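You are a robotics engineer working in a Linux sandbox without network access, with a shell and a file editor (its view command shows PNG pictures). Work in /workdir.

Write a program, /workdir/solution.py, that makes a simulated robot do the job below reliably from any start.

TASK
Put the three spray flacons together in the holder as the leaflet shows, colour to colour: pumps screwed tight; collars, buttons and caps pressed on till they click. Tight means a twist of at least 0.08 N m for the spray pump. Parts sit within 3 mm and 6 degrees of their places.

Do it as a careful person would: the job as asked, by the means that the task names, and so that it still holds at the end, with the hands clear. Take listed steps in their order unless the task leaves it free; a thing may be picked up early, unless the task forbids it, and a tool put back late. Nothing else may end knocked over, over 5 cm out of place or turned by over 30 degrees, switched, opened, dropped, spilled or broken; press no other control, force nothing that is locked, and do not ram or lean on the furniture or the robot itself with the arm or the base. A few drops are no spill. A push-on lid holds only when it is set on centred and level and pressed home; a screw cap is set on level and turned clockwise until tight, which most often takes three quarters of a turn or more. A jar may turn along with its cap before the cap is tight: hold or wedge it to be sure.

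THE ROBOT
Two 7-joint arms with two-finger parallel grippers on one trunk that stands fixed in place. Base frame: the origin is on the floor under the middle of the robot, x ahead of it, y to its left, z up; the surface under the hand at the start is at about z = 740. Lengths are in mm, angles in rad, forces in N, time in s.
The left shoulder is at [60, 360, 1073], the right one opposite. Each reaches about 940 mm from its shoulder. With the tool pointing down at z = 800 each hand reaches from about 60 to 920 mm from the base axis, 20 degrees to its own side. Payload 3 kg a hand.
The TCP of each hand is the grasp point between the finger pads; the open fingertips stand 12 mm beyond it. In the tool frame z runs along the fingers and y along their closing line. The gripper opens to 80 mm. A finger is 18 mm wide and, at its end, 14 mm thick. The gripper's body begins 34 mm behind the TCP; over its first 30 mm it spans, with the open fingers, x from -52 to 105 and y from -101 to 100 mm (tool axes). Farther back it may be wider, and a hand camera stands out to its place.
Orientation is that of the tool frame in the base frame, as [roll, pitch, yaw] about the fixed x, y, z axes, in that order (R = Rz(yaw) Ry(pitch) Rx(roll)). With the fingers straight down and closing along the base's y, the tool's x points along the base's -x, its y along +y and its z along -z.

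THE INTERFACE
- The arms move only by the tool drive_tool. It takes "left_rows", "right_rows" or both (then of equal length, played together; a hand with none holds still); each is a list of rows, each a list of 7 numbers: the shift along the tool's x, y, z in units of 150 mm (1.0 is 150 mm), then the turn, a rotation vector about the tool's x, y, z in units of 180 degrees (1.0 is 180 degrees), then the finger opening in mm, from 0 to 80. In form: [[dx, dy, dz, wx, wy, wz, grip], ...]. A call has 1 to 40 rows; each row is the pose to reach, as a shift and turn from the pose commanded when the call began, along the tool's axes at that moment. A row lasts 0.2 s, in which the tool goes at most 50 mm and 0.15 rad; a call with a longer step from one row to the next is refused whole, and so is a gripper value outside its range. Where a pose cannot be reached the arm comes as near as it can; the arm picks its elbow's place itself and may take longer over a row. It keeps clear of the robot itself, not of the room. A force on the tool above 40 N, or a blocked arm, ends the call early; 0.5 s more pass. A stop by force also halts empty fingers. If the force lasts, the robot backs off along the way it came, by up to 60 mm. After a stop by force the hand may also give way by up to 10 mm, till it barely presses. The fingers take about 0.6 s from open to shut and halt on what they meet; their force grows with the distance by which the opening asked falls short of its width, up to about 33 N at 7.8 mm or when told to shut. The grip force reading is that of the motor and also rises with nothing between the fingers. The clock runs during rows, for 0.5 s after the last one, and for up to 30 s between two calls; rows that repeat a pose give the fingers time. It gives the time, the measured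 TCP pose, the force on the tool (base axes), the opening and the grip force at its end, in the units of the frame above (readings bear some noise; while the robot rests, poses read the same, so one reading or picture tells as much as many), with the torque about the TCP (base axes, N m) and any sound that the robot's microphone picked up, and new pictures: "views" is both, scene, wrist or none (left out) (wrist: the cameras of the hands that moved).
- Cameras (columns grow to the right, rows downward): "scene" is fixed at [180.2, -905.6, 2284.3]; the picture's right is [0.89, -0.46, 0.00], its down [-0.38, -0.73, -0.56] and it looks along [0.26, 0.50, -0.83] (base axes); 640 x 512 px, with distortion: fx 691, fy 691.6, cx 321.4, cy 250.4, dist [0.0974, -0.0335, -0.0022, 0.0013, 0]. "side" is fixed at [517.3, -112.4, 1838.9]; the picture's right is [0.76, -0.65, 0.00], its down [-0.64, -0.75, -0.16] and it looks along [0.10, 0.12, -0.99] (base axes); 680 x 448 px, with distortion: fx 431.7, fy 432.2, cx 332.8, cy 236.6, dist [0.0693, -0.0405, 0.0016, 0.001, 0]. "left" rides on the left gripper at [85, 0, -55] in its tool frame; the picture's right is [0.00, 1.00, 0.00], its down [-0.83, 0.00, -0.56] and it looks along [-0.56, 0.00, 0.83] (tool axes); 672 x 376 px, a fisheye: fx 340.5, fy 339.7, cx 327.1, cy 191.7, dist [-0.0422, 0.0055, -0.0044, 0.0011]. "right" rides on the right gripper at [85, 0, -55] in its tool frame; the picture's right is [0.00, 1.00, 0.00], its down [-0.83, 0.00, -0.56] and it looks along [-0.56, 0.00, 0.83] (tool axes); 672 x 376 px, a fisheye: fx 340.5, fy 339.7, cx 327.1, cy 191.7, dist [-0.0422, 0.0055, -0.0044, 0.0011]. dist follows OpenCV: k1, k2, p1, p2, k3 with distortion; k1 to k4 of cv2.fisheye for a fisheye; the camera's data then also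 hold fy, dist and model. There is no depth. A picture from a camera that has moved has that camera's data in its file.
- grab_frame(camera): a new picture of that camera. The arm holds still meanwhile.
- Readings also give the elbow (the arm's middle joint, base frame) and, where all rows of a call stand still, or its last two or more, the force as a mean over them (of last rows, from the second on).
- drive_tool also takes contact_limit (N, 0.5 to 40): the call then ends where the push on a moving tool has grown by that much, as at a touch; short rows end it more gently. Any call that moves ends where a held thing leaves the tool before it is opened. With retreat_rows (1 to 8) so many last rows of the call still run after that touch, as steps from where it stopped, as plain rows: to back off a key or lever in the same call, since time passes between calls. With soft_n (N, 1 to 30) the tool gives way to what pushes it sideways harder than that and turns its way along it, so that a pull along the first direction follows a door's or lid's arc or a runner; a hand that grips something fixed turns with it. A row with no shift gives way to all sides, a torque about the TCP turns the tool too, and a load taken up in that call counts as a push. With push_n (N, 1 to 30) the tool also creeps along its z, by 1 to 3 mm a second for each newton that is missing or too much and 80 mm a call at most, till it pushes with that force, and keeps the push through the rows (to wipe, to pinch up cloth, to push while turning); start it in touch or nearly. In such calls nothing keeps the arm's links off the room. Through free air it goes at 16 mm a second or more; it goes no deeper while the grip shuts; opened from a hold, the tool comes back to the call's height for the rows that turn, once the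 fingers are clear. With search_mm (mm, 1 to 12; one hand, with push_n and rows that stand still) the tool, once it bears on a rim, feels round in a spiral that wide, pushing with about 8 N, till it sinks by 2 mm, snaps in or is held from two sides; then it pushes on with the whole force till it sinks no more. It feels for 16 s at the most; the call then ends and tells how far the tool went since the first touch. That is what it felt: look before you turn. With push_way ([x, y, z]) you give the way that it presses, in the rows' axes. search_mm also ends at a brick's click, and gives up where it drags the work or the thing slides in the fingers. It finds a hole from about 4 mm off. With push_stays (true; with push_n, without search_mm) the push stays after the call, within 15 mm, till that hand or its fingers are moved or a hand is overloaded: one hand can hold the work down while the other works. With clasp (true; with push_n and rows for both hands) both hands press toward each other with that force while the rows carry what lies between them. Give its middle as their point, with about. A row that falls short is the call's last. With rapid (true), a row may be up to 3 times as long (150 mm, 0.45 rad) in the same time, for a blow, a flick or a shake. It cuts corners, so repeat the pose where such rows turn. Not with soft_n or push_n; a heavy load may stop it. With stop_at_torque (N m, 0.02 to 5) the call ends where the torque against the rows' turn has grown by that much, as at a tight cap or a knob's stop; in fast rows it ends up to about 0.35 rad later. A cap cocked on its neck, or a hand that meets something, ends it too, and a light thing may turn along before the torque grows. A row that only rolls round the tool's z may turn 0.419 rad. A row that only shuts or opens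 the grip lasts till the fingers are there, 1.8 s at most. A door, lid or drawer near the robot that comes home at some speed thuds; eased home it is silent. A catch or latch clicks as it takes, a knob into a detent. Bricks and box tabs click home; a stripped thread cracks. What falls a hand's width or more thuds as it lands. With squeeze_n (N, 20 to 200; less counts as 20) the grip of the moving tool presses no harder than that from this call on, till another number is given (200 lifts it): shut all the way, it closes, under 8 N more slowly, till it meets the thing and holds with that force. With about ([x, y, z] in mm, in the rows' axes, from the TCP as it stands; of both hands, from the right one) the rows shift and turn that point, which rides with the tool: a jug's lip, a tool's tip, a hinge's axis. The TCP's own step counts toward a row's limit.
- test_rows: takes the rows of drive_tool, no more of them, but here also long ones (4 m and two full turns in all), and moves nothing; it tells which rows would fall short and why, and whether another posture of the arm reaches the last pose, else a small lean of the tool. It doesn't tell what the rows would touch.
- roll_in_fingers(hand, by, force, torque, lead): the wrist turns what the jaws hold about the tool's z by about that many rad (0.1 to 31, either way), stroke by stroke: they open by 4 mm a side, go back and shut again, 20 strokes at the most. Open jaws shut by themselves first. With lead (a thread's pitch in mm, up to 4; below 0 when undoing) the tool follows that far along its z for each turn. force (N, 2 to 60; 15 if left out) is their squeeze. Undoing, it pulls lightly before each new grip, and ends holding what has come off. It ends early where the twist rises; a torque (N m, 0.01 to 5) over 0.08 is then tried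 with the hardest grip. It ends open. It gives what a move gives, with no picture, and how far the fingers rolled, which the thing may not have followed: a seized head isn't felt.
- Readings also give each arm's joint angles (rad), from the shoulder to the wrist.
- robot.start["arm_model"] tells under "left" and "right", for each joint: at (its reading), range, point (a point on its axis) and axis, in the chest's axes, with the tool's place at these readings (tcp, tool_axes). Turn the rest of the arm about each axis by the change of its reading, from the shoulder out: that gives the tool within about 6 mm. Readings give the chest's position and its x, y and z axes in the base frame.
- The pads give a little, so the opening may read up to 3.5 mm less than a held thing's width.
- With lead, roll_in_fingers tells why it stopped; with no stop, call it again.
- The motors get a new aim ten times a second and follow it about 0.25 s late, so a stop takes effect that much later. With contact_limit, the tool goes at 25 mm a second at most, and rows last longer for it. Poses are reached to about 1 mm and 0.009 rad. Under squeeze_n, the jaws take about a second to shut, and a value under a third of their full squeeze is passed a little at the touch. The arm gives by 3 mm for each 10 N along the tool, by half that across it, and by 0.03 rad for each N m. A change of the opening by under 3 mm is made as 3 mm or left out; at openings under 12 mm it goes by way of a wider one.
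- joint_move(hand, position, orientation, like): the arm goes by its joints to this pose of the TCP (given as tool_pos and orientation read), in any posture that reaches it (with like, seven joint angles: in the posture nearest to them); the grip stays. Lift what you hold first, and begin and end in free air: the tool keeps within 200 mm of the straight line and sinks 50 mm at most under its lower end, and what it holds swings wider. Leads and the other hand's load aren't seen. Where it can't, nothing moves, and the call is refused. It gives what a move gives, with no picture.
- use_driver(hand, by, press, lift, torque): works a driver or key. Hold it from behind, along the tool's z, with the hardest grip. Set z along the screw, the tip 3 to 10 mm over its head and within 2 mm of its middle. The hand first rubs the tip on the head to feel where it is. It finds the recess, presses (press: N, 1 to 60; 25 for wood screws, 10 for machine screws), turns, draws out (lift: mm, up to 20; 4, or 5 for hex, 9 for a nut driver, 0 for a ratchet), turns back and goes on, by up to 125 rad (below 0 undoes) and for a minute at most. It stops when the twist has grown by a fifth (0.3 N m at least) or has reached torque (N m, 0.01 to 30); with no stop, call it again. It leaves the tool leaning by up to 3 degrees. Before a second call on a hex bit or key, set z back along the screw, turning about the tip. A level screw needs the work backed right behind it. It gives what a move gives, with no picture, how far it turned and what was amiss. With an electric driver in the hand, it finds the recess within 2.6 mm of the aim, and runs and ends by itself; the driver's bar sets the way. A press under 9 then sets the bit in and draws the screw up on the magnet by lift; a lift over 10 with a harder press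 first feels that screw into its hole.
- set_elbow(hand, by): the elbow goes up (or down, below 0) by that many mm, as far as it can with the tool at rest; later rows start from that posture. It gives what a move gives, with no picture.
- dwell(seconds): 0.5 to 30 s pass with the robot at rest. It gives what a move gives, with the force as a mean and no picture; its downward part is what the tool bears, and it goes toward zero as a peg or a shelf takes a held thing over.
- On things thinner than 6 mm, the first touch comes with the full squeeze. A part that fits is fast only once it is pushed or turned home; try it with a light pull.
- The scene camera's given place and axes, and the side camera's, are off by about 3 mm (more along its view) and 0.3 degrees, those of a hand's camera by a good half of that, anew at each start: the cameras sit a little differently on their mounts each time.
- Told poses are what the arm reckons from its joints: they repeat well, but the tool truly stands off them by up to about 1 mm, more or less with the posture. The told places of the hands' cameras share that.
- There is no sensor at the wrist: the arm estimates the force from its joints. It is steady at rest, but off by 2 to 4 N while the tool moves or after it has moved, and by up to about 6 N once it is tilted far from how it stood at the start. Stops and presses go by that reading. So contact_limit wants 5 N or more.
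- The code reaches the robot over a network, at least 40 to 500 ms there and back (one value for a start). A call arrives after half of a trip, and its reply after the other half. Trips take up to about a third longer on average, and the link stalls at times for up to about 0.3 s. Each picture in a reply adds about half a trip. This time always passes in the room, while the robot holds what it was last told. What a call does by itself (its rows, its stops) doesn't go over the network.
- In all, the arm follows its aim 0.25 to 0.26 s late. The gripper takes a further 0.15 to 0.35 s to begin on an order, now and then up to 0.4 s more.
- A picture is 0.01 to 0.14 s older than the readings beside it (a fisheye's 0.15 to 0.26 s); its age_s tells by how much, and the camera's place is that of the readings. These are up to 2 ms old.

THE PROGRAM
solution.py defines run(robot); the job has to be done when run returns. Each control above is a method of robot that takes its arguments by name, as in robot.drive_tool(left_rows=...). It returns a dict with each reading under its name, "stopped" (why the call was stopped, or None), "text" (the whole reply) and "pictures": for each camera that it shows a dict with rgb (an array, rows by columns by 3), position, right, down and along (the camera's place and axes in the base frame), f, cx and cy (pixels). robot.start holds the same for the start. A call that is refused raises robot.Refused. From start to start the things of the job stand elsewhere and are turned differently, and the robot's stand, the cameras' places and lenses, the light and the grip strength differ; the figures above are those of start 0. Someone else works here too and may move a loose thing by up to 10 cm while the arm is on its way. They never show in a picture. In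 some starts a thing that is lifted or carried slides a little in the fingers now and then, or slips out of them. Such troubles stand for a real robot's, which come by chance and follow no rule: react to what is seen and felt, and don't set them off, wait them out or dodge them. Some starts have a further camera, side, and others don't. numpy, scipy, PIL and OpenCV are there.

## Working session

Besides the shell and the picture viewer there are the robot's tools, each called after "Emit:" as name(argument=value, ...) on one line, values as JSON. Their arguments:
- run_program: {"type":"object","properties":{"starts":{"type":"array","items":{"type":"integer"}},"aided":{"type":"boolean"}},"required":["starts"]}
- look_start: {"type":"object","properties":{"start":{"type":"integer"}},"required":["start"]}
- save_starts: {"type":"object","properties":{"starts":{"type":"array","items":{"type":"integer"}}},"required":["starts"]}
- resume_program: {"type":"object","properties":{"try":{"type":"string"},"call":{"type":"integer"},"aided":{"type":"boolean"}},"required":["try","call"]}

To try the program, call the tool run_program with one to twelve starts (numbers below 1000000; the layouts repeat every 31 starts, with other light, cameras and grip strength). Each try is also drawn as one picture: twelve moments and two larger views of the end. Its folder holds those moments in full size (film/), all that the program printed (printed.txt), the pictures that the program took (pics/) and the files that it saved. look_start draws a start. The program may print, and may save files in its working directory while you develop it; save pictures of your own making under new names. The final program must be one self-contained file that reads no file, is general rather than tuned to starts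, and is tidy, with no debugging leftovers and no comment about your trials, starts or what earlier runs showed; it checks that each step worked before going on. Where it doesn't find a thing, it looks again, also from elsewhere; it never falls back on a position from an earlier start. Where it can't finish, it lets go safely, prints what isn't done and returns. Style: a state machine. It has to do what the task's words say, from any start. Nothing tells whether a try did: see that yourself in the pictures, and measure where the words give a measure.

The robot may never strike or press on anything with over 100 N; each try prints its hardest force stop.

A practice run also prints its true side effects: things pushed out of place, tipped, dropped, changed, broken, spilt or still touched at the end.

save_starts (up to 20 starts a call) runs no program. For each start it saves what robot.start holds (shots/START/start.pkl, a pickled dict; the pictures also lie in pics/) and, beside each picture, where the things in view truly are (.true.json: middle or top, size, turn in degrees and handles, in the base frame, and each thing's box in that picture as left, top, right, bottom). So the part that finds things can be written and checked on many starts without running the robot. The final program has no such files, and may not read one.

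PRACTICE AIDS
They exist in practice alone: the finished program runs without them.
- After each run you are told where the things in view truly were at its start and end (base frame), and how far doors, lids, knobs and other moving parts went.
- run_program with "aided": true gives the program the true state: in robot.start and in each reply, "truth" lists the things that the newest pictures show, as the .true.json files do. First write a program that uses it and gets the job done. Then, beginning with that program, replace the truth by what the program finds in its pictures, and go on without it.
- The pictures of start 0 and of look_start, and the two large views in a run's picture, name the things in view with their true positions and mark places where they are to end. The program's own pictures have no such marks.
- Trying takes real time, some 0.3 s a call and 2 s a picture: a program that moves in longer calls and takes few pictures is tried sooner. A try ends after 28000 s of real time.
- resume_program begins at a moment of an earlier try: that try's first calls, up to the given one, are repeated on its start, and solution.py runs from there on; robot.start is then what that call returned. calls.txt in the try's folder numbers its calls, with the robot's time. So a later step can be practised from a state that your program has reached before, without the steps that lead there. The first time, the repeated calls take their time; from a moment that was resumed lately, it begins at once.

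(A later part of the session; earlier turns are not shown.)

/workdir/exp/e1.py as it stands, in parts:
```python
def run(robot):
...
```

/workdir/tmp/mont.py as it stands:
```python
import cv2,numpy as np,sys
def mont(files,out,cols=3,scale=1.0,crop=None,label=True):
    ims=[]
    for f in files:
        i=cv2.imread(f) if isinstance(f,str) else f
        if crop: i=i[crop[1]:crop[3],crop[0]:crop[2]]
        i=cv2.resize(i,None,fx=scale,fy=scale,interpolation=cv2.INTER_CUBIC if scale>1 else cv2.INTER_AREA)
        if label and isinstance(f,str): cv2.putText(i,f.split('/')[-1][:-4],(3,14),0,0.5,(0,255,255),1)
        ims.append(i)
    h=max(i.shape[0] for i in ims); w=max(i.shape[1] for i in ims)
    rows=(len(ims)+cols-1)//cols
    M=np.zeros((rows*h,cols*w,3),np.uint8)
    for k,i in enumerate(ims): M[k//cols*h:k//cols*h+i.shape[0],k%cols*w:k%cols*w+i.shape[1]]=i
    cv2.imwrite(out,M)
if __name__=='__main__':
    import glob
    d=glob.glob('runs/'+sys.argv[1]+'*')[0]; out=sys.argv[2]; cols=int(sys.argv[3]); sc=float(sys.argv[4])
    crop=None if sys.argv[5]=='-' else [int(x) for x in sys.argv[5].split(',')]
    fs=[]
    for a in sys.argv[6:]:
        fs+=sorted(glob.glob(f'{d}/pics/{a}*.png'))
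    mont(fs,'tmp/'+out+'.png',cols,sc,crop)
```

View /workdir/tmp/a.png

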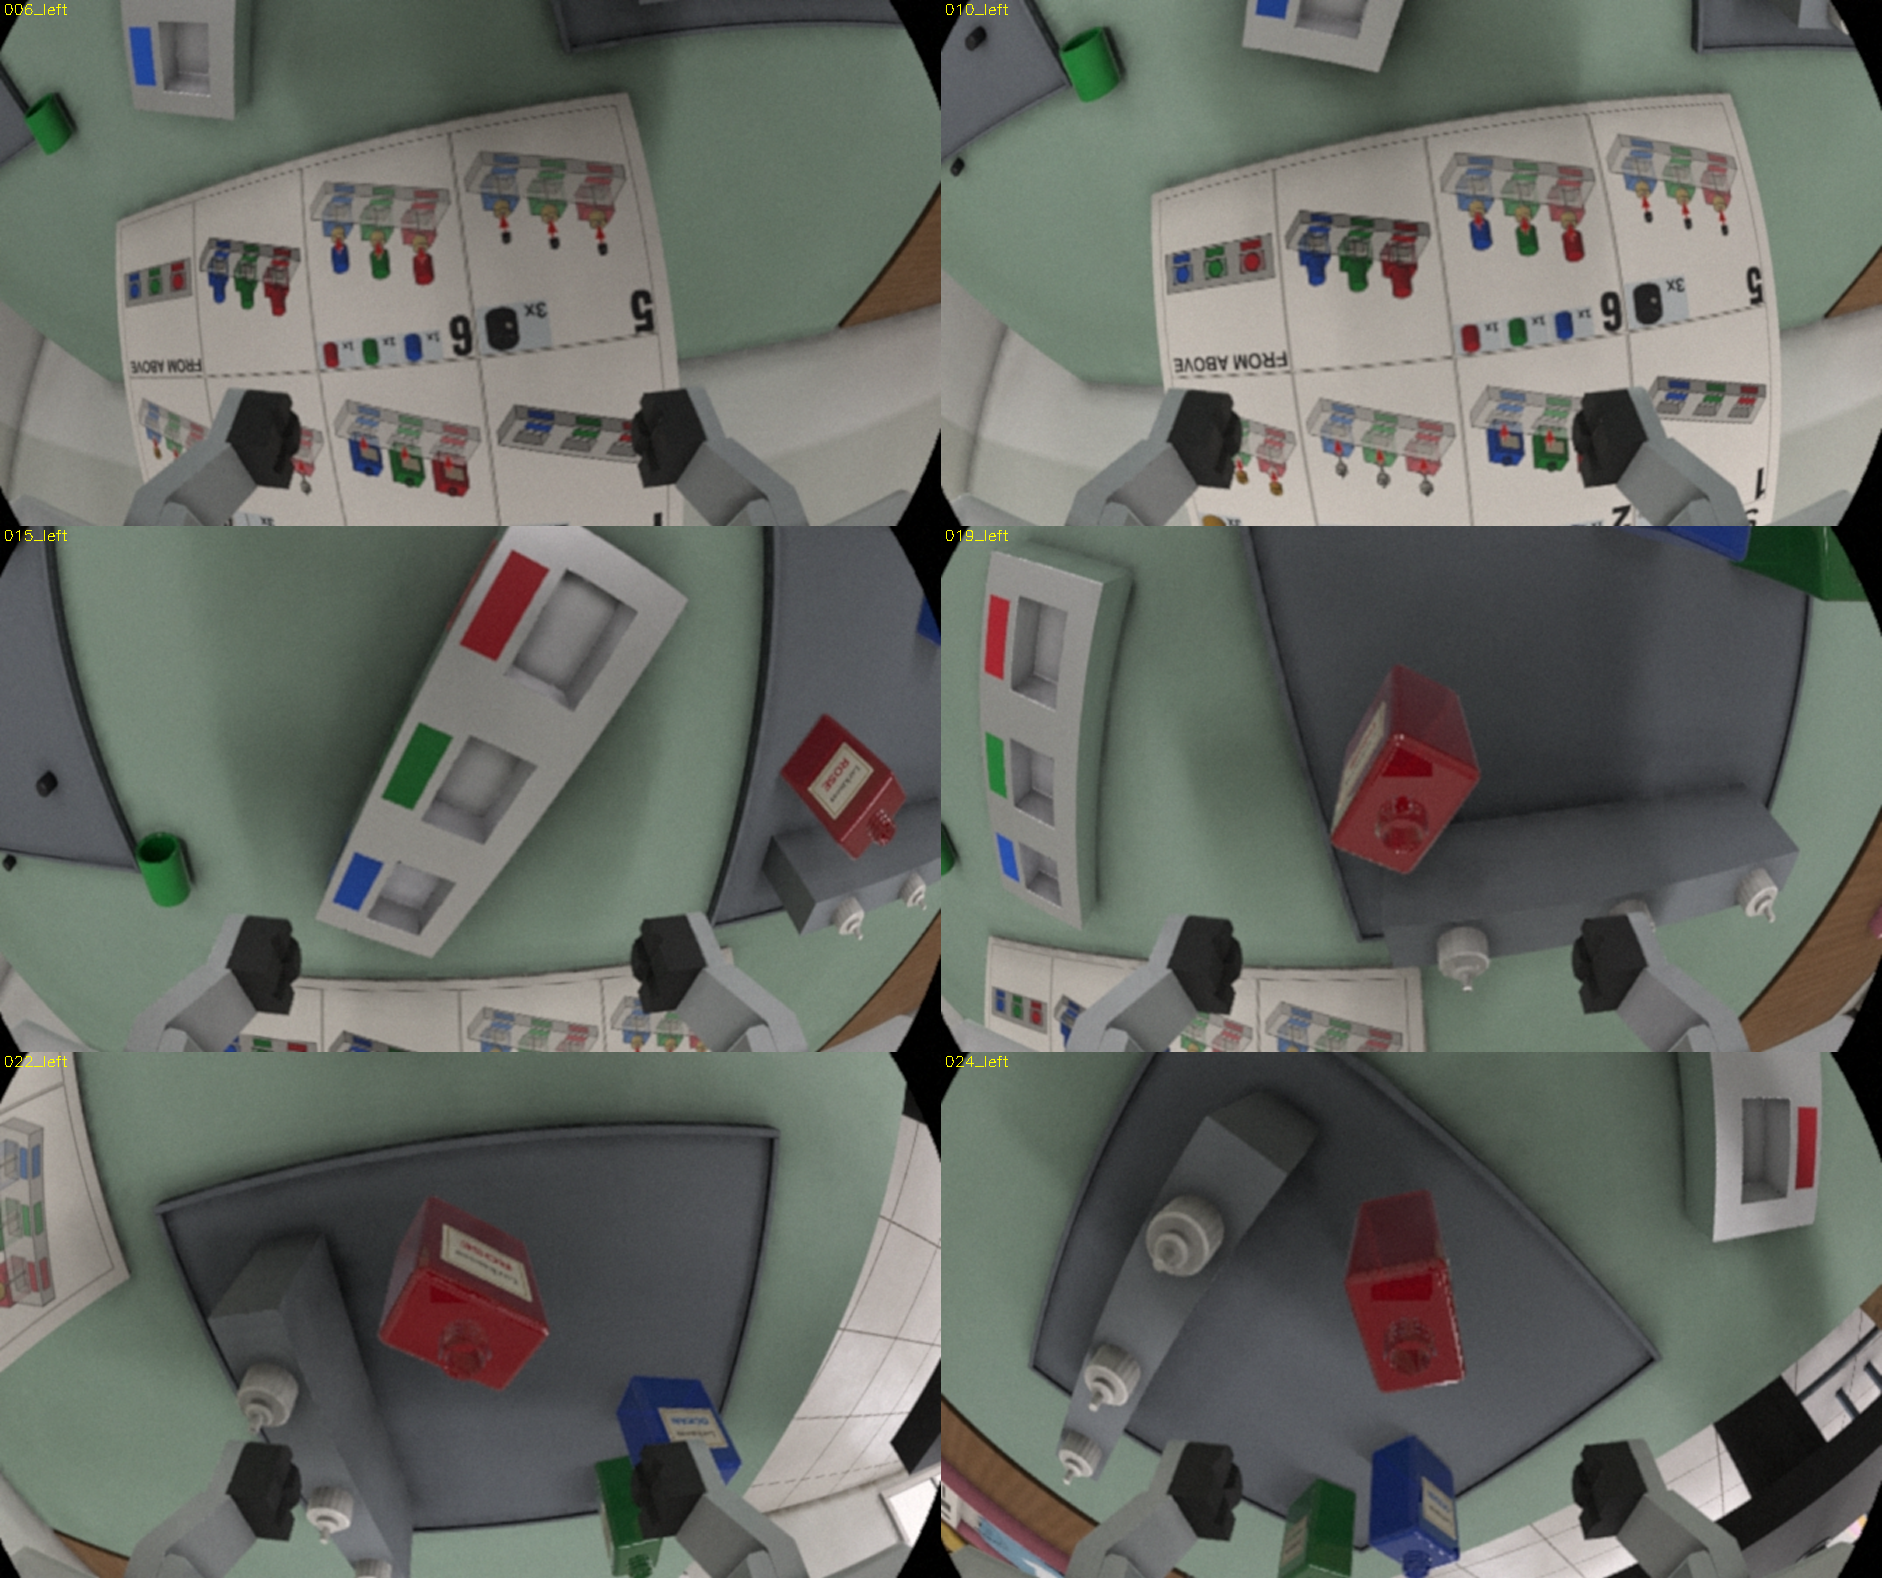

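View /workdir/tmp/b.png

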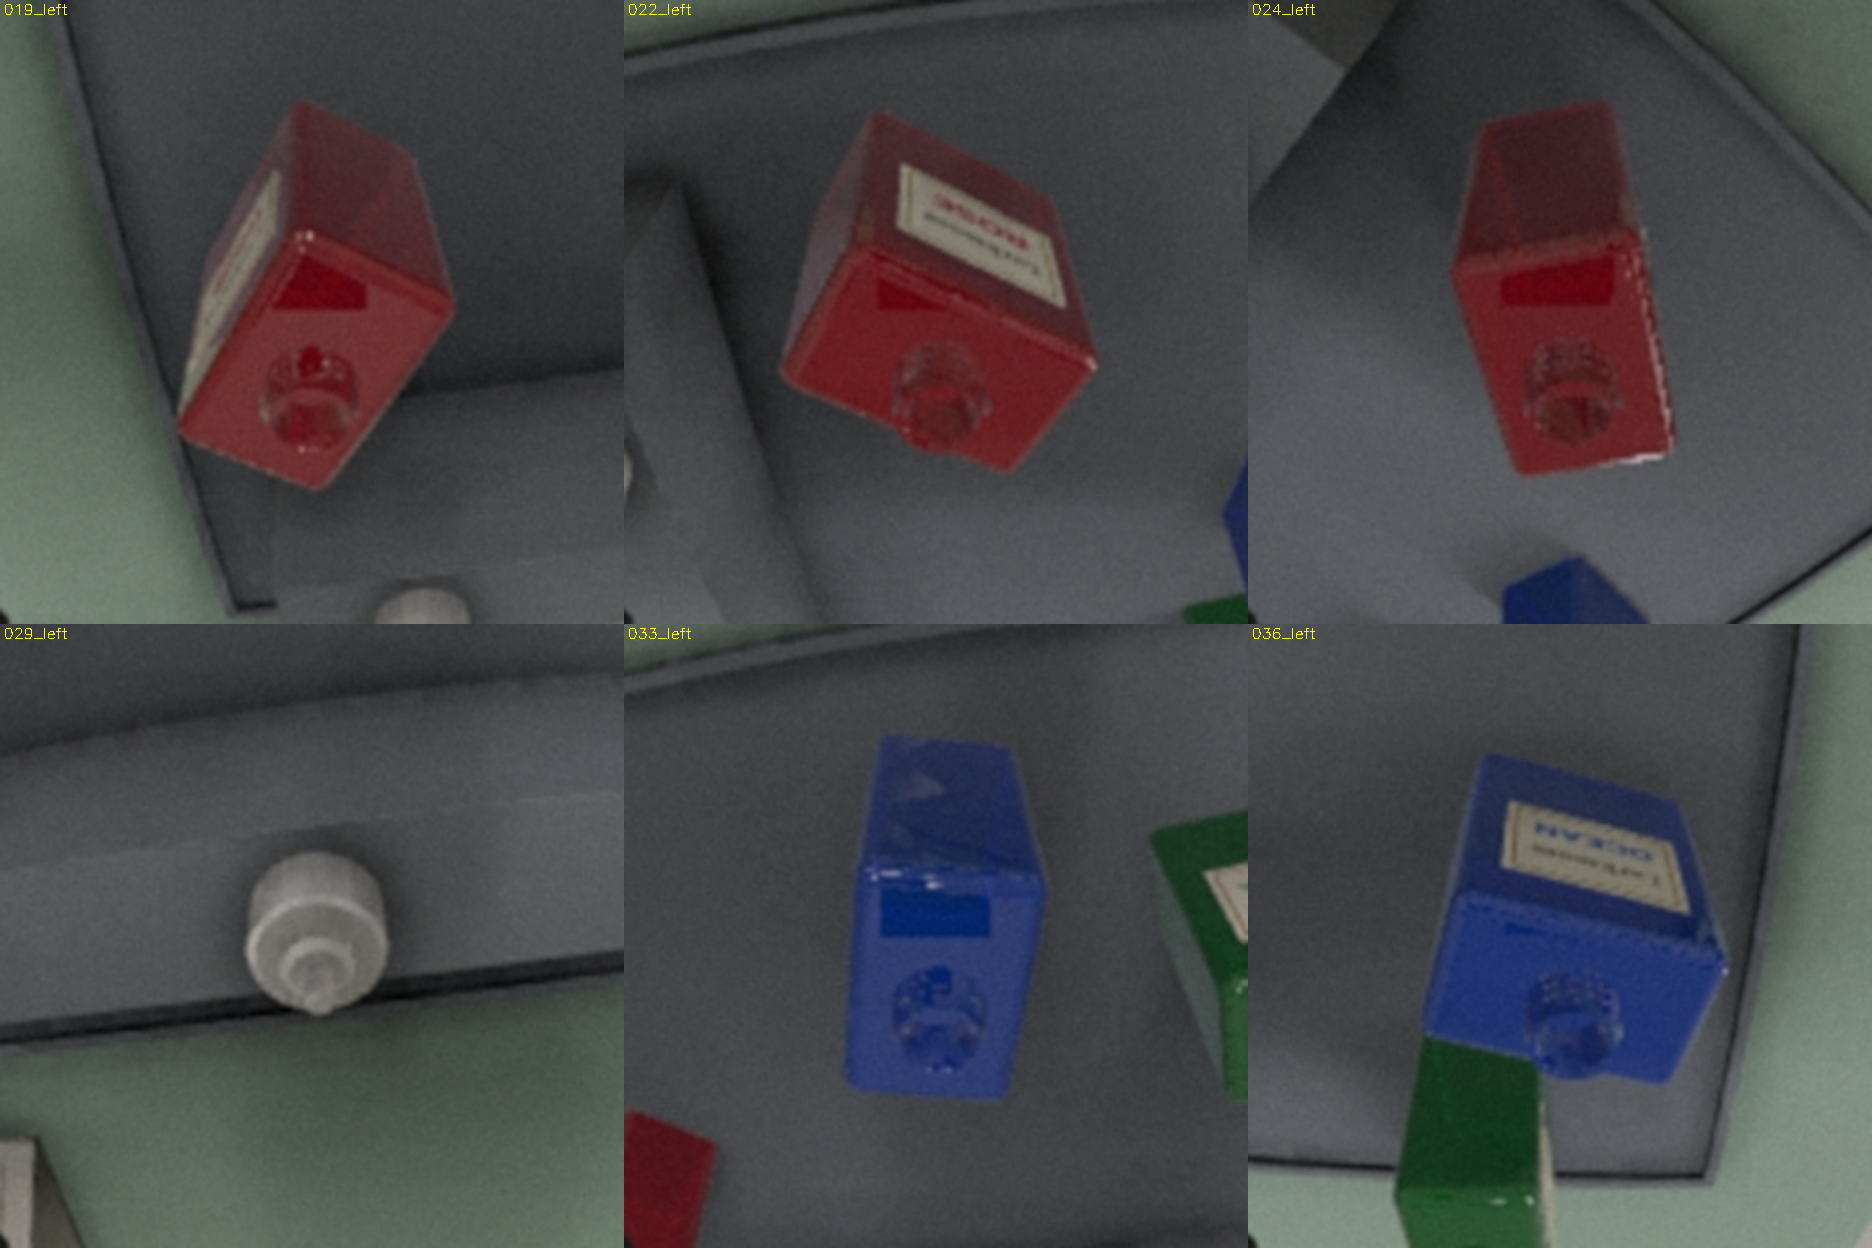

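View /workdir/tmp/c.png

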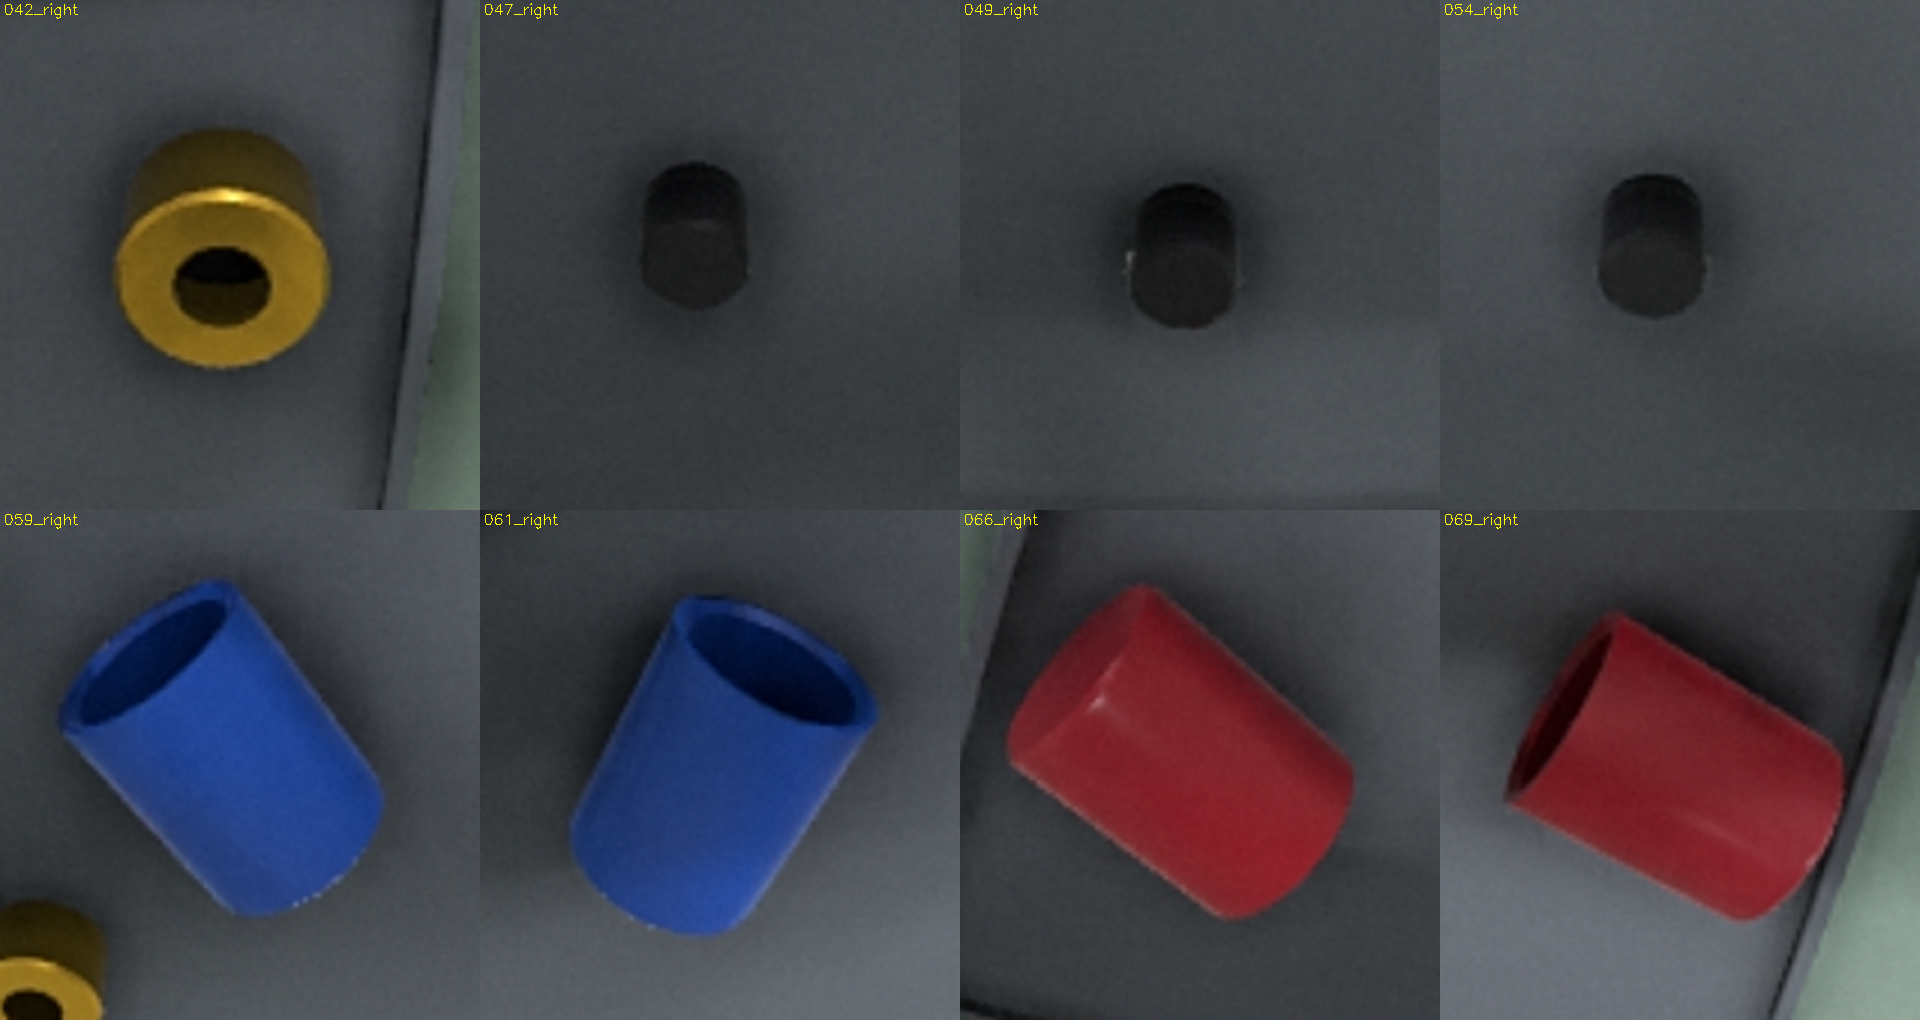

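View /workdir/tmp/d.png

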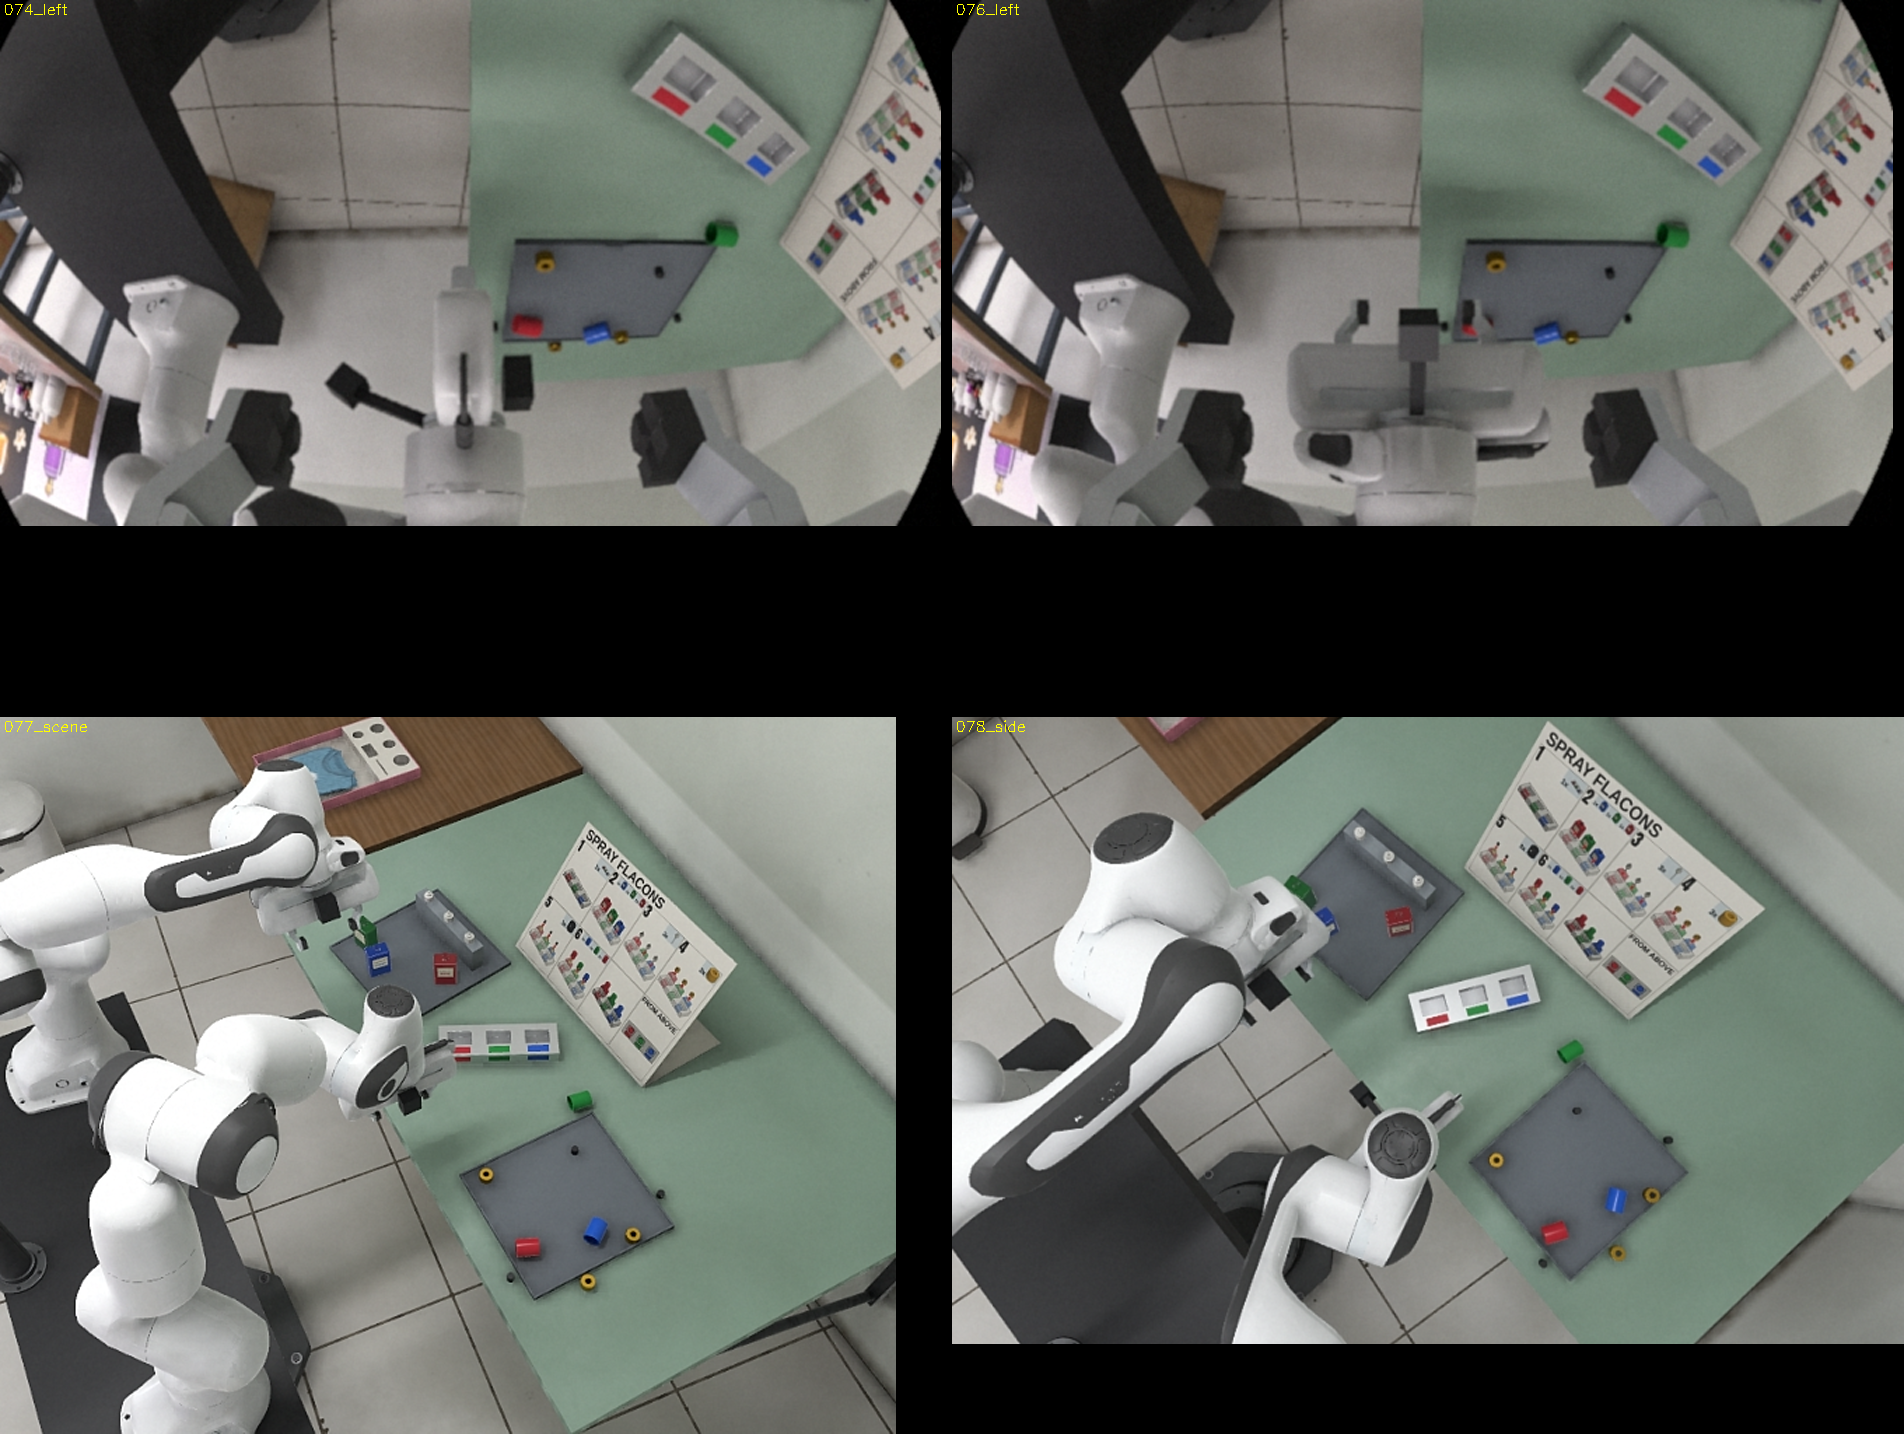

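```bash
cd /workdir; cat > tmp/dev.py <<'E'
import numpy as np, cv2, json, glob, pickle
from scipy.spatial.transform import Rotation as Rot
np.set_printoptions(precision=2, suppress=True, linewidth=200)
def load(run,name):
    d=glob.glob(f'/workdir/runs/{run}*')[0] if not run.startswith('shots') else '/workdir/'+run
    f=sorted(glob.glob(f'{d}/pics/{name}*.png'))[0]
    c=json.load(open(f[:-4]+'.json'))
    for k in('position','right','down','along','dist'): c[k]=np.array(c[k],float)
    c['rgb']=cv2.imread(f)[:,:,::-1].copy(); return c
def proj(c,P):
    P=np.asarray(P,float)-c['position']; x=P@c['right'];y=P@c['down'];z=P@c['along']; k=c['dist']
    if c['model']=='fisheye':
        r=np.hypot(x,y)+1e-9; t=np.arctan2(r,z); td=t*(1+k[0]*t**2+k[1]*t**4+k[2]*t**6+k[3]*t**8); u=x/r*td; v=y/r*td
    else:
        a=x/z;b=y/z;r2=a*a+b*b;s=1+k[0]*r2+k[1]*r2**2+k[4]*r2**3
        u=a*s+2*k[2]*a*b+k[3]*(r2+2*a*a); v=b*s+k[2]*(r2+2*b*b)+2*k[3]*a*b
    return np.stack([u*c['f']+c['cx'],v*c['fy']+c['cy']],-1)
def rect(c,o,ex,ey,w,h,res):
    X,Y=np.meshgrid(np.arange(-w/2,w/2,res),np.arange(-h/2,h/2,res))
    P=np.array(o)+X[...,None]*np.array(ex)+Y[...,None]*np.array(ey)
    uv=proj(c,P).astype(np.float32)
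    return cv2.remap(c['rgb'],uv[...,0],uv[...,1],cv2.INTER_CUBIC)[:,:,::-1].copy()
def grid(im,w,h,res,step=10):
    for x in np.arange(-200,201,step):
        if abs(x)<w/2:
            u=int(round((x+w/2)/res)); im[:6,u]=(0,255,255); im[-6:,u]=(0,255,255); cv2.putText(im,str(x),(u-8,18),0,0.33,(0,255,255),1)
        if abs(x)<h/2:
            u=int(round((x+h/2)/res)); im[u,:6]=(0,255,255); im[u,-6:]=(0,255,255); cv2.putText(im,str(x),(8,u+3),0,0.33,(0,255,255),1)
    return im
E
cat > tmp/t1.py <<'E'
from dev import *
a=np.radians(-26); ex=np.array([np.cos(a),np.sin(a),0]); ey=np.array([np.sin(a),-np.cos(a),0])
ims=[grid(rect(load('004',n),[764,19,766],ex,ey,260,100,0.2),260,100,0.2) for n in('015','019')]
cv2.imwrite('/workdir/tmp/a.png',np.vstack(ims))
E
cd tmp; python3 t1.py; python3 - <<'E'
import json,glob,numpy as np
L=np.array([60,360]);R=np.array([60,-360])
for s in range(31):
    th={}
    for f in glob.glob(f'/workdir/shots/{s}/pics/*.true.json'):
        for t in json.load(open(f))['things']: th[(t['name'],tuple(t['centre']))]=t
    h=[t for t in th.values() if t['name']=='flacon holder'][0]; a=np.radians(h['yaw'])
    ps=[np.array(h['centre'][:2])+k*72*np.array([np.cos(a),np.sin(a)])+6*np.array([-np.sin(a),np.cos(a)]) for k in(-1,0,1)]
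    f=lambda n,S:sorted(int(np.linalg.norm(np.array(t['centre'][:2])-S)) for t in th.values() if t['name'].endswith(n))[-1]
    print(s,[(int(np.linalg.norm(p-L)),int(np.linalg.norm(p-R))) for p in ps],'fl',f('flacon',L),'pump',f('pump',L),'col',f('collar',R),'but',f('button',R),'cap',f('cap',R))
E
```

```text
0 [(710, 764), (782, 804), (854, 848)] fl 705 pump 767 col 710 but 797 cap 795
1 [(717, 885), (683, 813), (654, 742)] fl 696 pump 757 col 782 but 831 cap 762
2 [(819, 802), (765, 808), (714, 820)] fl 695 pump 760 col 637 but 766 cap 747
3 [(829, 774), (790, 800), (756, 831)] fl 713 pump 802 col 867 but 730 cap 768
4 [(790, 831), (814, 792), (844, 757)] fl 723 pump 814 col 697 but 856 cap 789
5 [(755, 919), (719, 848), (689, 777)] fl 692 pump 780 col 740 but 806 cap 783
6 [(820, 766), (749, 734), (678, 707)] fl 681 pump 763 col 676 but 807 cap 750
7 [(746, 766), (793, 747), (844, 735)] fl 842 pump 744 col 773 but 717 cap 729
8 [(670, 693), (697, 765), (731, 837)] fl 601 pump 747 col 700 but 816 cap 796
9 [(700, 779), (641, 784), (585, 796)] fl 665 pump 751 col 683 but 594 cap 841
10 [(749, 743), (764, 809), (784, 876)] fl 649 pump 761 col 682 but 741 cap 764
11 [(629, 757), (699, 806), (770, 859)] fl 707 pump 770 col 811 but 736 cap 841
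12 [(771, 780), (779, 726), (794, 674)] fl 737 pump 809 col 711 but 822 cap 889
13 [(671, 749), (739, 762), (807, 781)] fl 697 pump 811 col 635 but 780 cap 770
14 [(866, 826), (805, 759), (745, 693)] fl 697 pump 759 col 606 but 810 cap 719
15 [(829, 872), (776, 801), (727, 730)] fl 664 pump 765 col 728 but 676 cap 798
16 [(688, 736), (746, 802), (806, 870)] fl 671 pump 755 col 738 but 760 cap 728
17 [(848, 809), (780, 750), (712, 694)] fl 810 pump 744 col 679 but 806 cap 807
18 [(684, 651), (708, 722), (737, 794)] fl 687 pump 750 col 729 but 799 cap 746
19 [(714, 914), (648, 851), (584, 789)] fl 708 pump 773 col 692 but 800 cap 775
20 [(727, 697), (712, 750), (705, 807)] fl 730 pump 798 col 816 but 843 cap 718
21 [(743, 754), (775, 825), (812, 897)] fl 706 pump 791 col 873 but 821 cap 789
22 [(866, 893), (795, 860), (725, 831)] fl 691 pump 784 col 840 but 696 cap 727
23 [(687, 772), (759, 815), (831, 861)] fl 623 pump 751 col 654 but 644 cap 801
24 [(656, 750), (687, 821), (724, 893)] fl 651 pump 724 col 818 but 756 cap 703
25 [(769, 748), (702, 735), (636, 729)] fl 683 pump 757 col 828 but 529 cap 777
26 [(817, 807), (778, 735), (743, 664)] fl 692 pump 758 col 675 but 801 cap 798
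27 [(835, 801), (797, 827), (765, 858)] fl 688 pump 757 col 631 but 827 cap 738
28 [(796, 864), (728, 840), (660, 822)] fl 690 pump 760 col 748 but 813 cap 860
29 [(719, 825), (755, 795), (797, 770)] fl 684 pump 764 col 585 but 652 cap 829
30 [(697, 755), (750, 825), (806, 895)] fl 697 pump 760 col 711 but 707 cap 824
```

View /workdir/tmp/a.png

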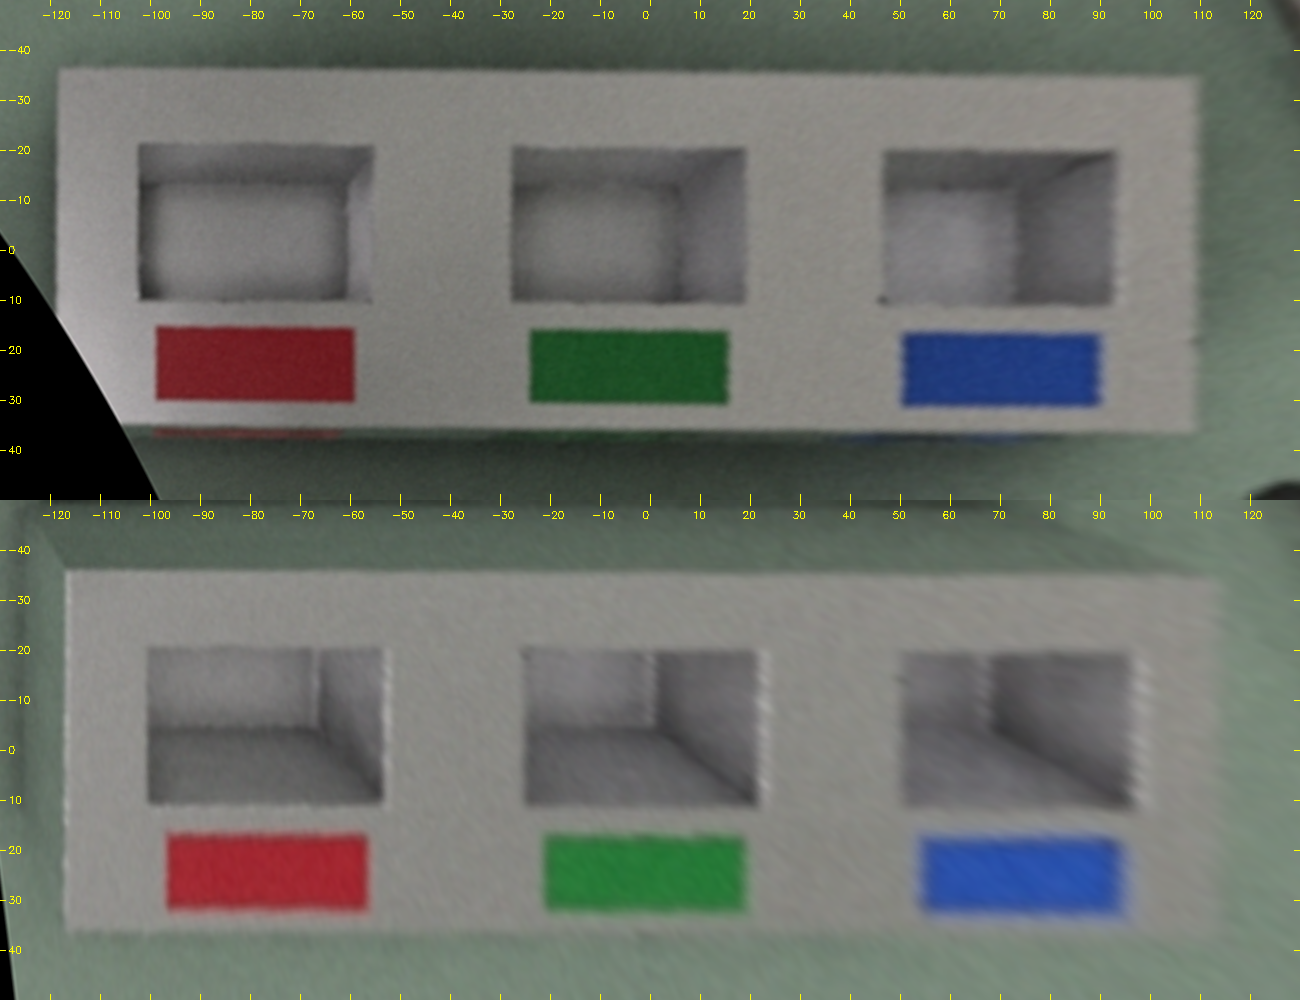

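```bash
cd /workdir/tmp; cat > t2.py <<'E'
from dev import *
from mont import mont
ims=[]
for s in range(12):
    d=pickle.load(open(f'/workdir/shots/{s}/start.pkl','rb'))
    for h in('left','right'):
        c=d['pictures'][h]; R=Rot.from_euler('xyz',d[h+'_orientation']).as_matrix()
        t=R.T@(c['position']-d[h+'_tool_pos'])
        print(s,h,t,R.T@c['along']*100,R.T@c['right']*100,c['f'],c['fy'],c['cx'],c['cy'],c['dist']*100,c['rgb'].shape)
        if h=='left' and s<8:
            c=dict(c); c['position']=np.array([85,0,-55.]); c['along']=np.array([-0.5592,0,0.829]);c['right']=np.array([0,1.,0]);c['down']=np.array([-0.829,0,-0.5592])
            ims.append(grid(rect(c,[9,0,0],[0,1,0],[0,0,-1],130,50,0.2),130,50,0.2))
mont(ims,'a.png',2)
ims=[cv2.imread(f'/workdir/shots/{s}/pics/000_right.png') for s in range(3,15)]
mont(ims,'b.png',3,0.9)
E
python3 t2.py
```

```text
0 left [ 86.8   -0.78 -54.9 ] [-55.97  -0.02  82.87] [  0.06 100.     0.07] 340.5 339.7 327.1 191.7 [-4.22  0.55 -0.44  0.11] (376, 672, 3)
0 right [ 84.72  -0.05 -54.26] [-56.03   0.02  82.83] [  0.19 100.     0.1 ] 340.5 339.7 327.1 191.7 [-4.22  0.55 -0.44  0.11] (376, 672, 3)
1 left [ 83.7   -1.22 -55.1 ] [-56.3   -0.08  82.64] [ -0.11 100.     0.03] 340.5 339.7 327.1 191.7 [-4.22  0.55 -0.44  0.11] (376, 672, 3)
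1 right [ 84.9    0.13 -54.5 ] [-56.32   0.07  82.63] [  0.03 100.    -0.06] 340.5 339.7 327.1 191.7 [-4.22  0.55 -0.44  0.11] (376, 672, 3)
2 left [ 85.6    1.34 -54.6 ] [-56.22  -0.02  82.69] [  0.16 100.     0.15] 340.5 339.7 327.1 191.7 [-4.22  0.55 -0.44  0.11] (376, 672, 3)
2 right [ 85.2   -0.18 -54.3 ] [-56.23  -0.13  82.7 ] [ -0.02 100.     0.16] 340.5 339.7 327.1 191.7 [-4.22  0.55 -0.44  0.11] (376, 672, 3)
3 left [ 84.4   -1.33 -55.  ] [-56.35   0.06  82.61] [ -0.01 100.    -0.08] 340.5 339.7 327.1 191.7 [-4.22  0.55 -0.44  0.11] (376, 672, 3)
3 right [ 84.91   0.29 -54.43] [-56.47  -0.    82.54] [ -0.12 100.    -0.08] 340.5 339.7 327.1 191.7 [-4.22  0.55 -0.44  0.11] (376, 672, 3)
4 left [ 86.1   -0.26 -55.2 ] [-56.04   0.17  82.82] [  0.17 100.    -0.08] 340.5 339.7 327.1 191.7 [-4.22  0.55 -0.44  0.11] (376, 672, 3)
4 right [ 85.    -0.47 -54.3 ] [-56.12   0.06  82.78] [  0.06 100.    -0.03] 340.5 339.7 327.1 191.7 [-4.22  0.55 -0.44  0.11] (376, 672, 3)
5 left [ 84.8   -2.17 -54.9 ] [-56.3    0.16  82.65] [  0.12 100.    -0.1 ] 340.5 339.7 327.1 191.7 [-4.22  0.55 -0.44  0.11] (376, 672, 3)
5 right [ 84.7    0.17 -54.1 ] [-56.36  -0.    82.61] [ -0. 100.  -0.] 340.5 339.7 327.1 191.7 [-4.22  0.55 -0.44  0.11] (376, 672, 3)
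6 left [ 83.2    0.18 -54.9 ] [-56.23  -0.03  82.7 ] [ -0.07 100.    -0.  ] 340.5 339.7 327.1 191.7 [-4.22  0.55 -0.44  0.11] (376, 672, 3)
6 right [ 85.1    0.23 -54.2 ] [-56.16   0.11  82.74] [  0.05 100.    -0.1 ] 340.5 339.7 327.1 191.7 [-4.22  0.55 -0.44  0.11] (376, 672, 3)
7 left [ 86.6   -1.18 -54.9 ] [-56.22  -0.01  82.7 ] [ -0.1  100.    -0.05] 340.5 339.7 327.1 191.7 [-4.22  0.55 -0.44  0.11] (376, 672, 3)
7 right [ 84.59  -0.11 -53.97] [-56.22  -0.04  82.7 ] [  0.03 100.     0.07] 340.5 339.7 327.1 191.7 [-4.22  0.55 -0.44  0.11] (376, 672, 3)
8 left [ 84.46  -1.76 -55.12] [-56.08  -0.03  82.79] [  0.05 100.     0.07] 340.5 339.7 327.1 191.7 [-4.22  0.55 -0.44  0.11] (376, 672, 3)
8 right [ 84.81   0.25 -54.13] [-56.19  -0.02  82.73] [  0.02 100.     0.03] 340.5 339.7 327.1 191.7 [-4.22  0.55 -0.44  0.11] (376, 672, 3)
9 left [ 86.3   -0.75 -55.  ] [-56.22   0.17  82.7 ] [  0.28 100.    -0.  ] 340.5 339.7 327.1 191.7 [-4.22  0.55 -0.44  0.11] (376, 672, 3)
9 right [ 84.7    0.03 -54.5 ] [-56.19  -0.01  82.72] [  0.04 100.     0.04] 340.5 339.7 327.1 191.7 [-4.22  0.55 -0.44  0.11] (376, 672, 3)
10 left [ 84.5    1.42 -54.9 ] [-56.21  -0.04  82.71] [ -0.21 100.    -0.09] 340.5 339.7 327.1 191.7 [-4.22  0.55 -0.44  0.11] (376, 672, 3)
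10 right [ 85.5    0.22 -54.1 ] [-56.25   0.08  82.68] [ -0.12 100.    -0.17] 340.5 339.7 327.1 191.7 [-4.22  0.55 -0.44  0.11] (376, 672, 3)
11 left [ 84.3    1.38 -54.9 ] [-56.25   0.05  82.68] [  0.   100.    -0.06] 340.5 339.7 327.1 191.7 [-4.22  0.55 -0.44  0.11] (376, 672, 3)
11 right [ 85.11   0.04 -54.33] [-56.26   0.14  82.68] [  0.03 100.    -0.14] 340.5 339.7 327.1 191.7 [-4.22  0.55 -0.44  0.11] (376, 672, 3)
```

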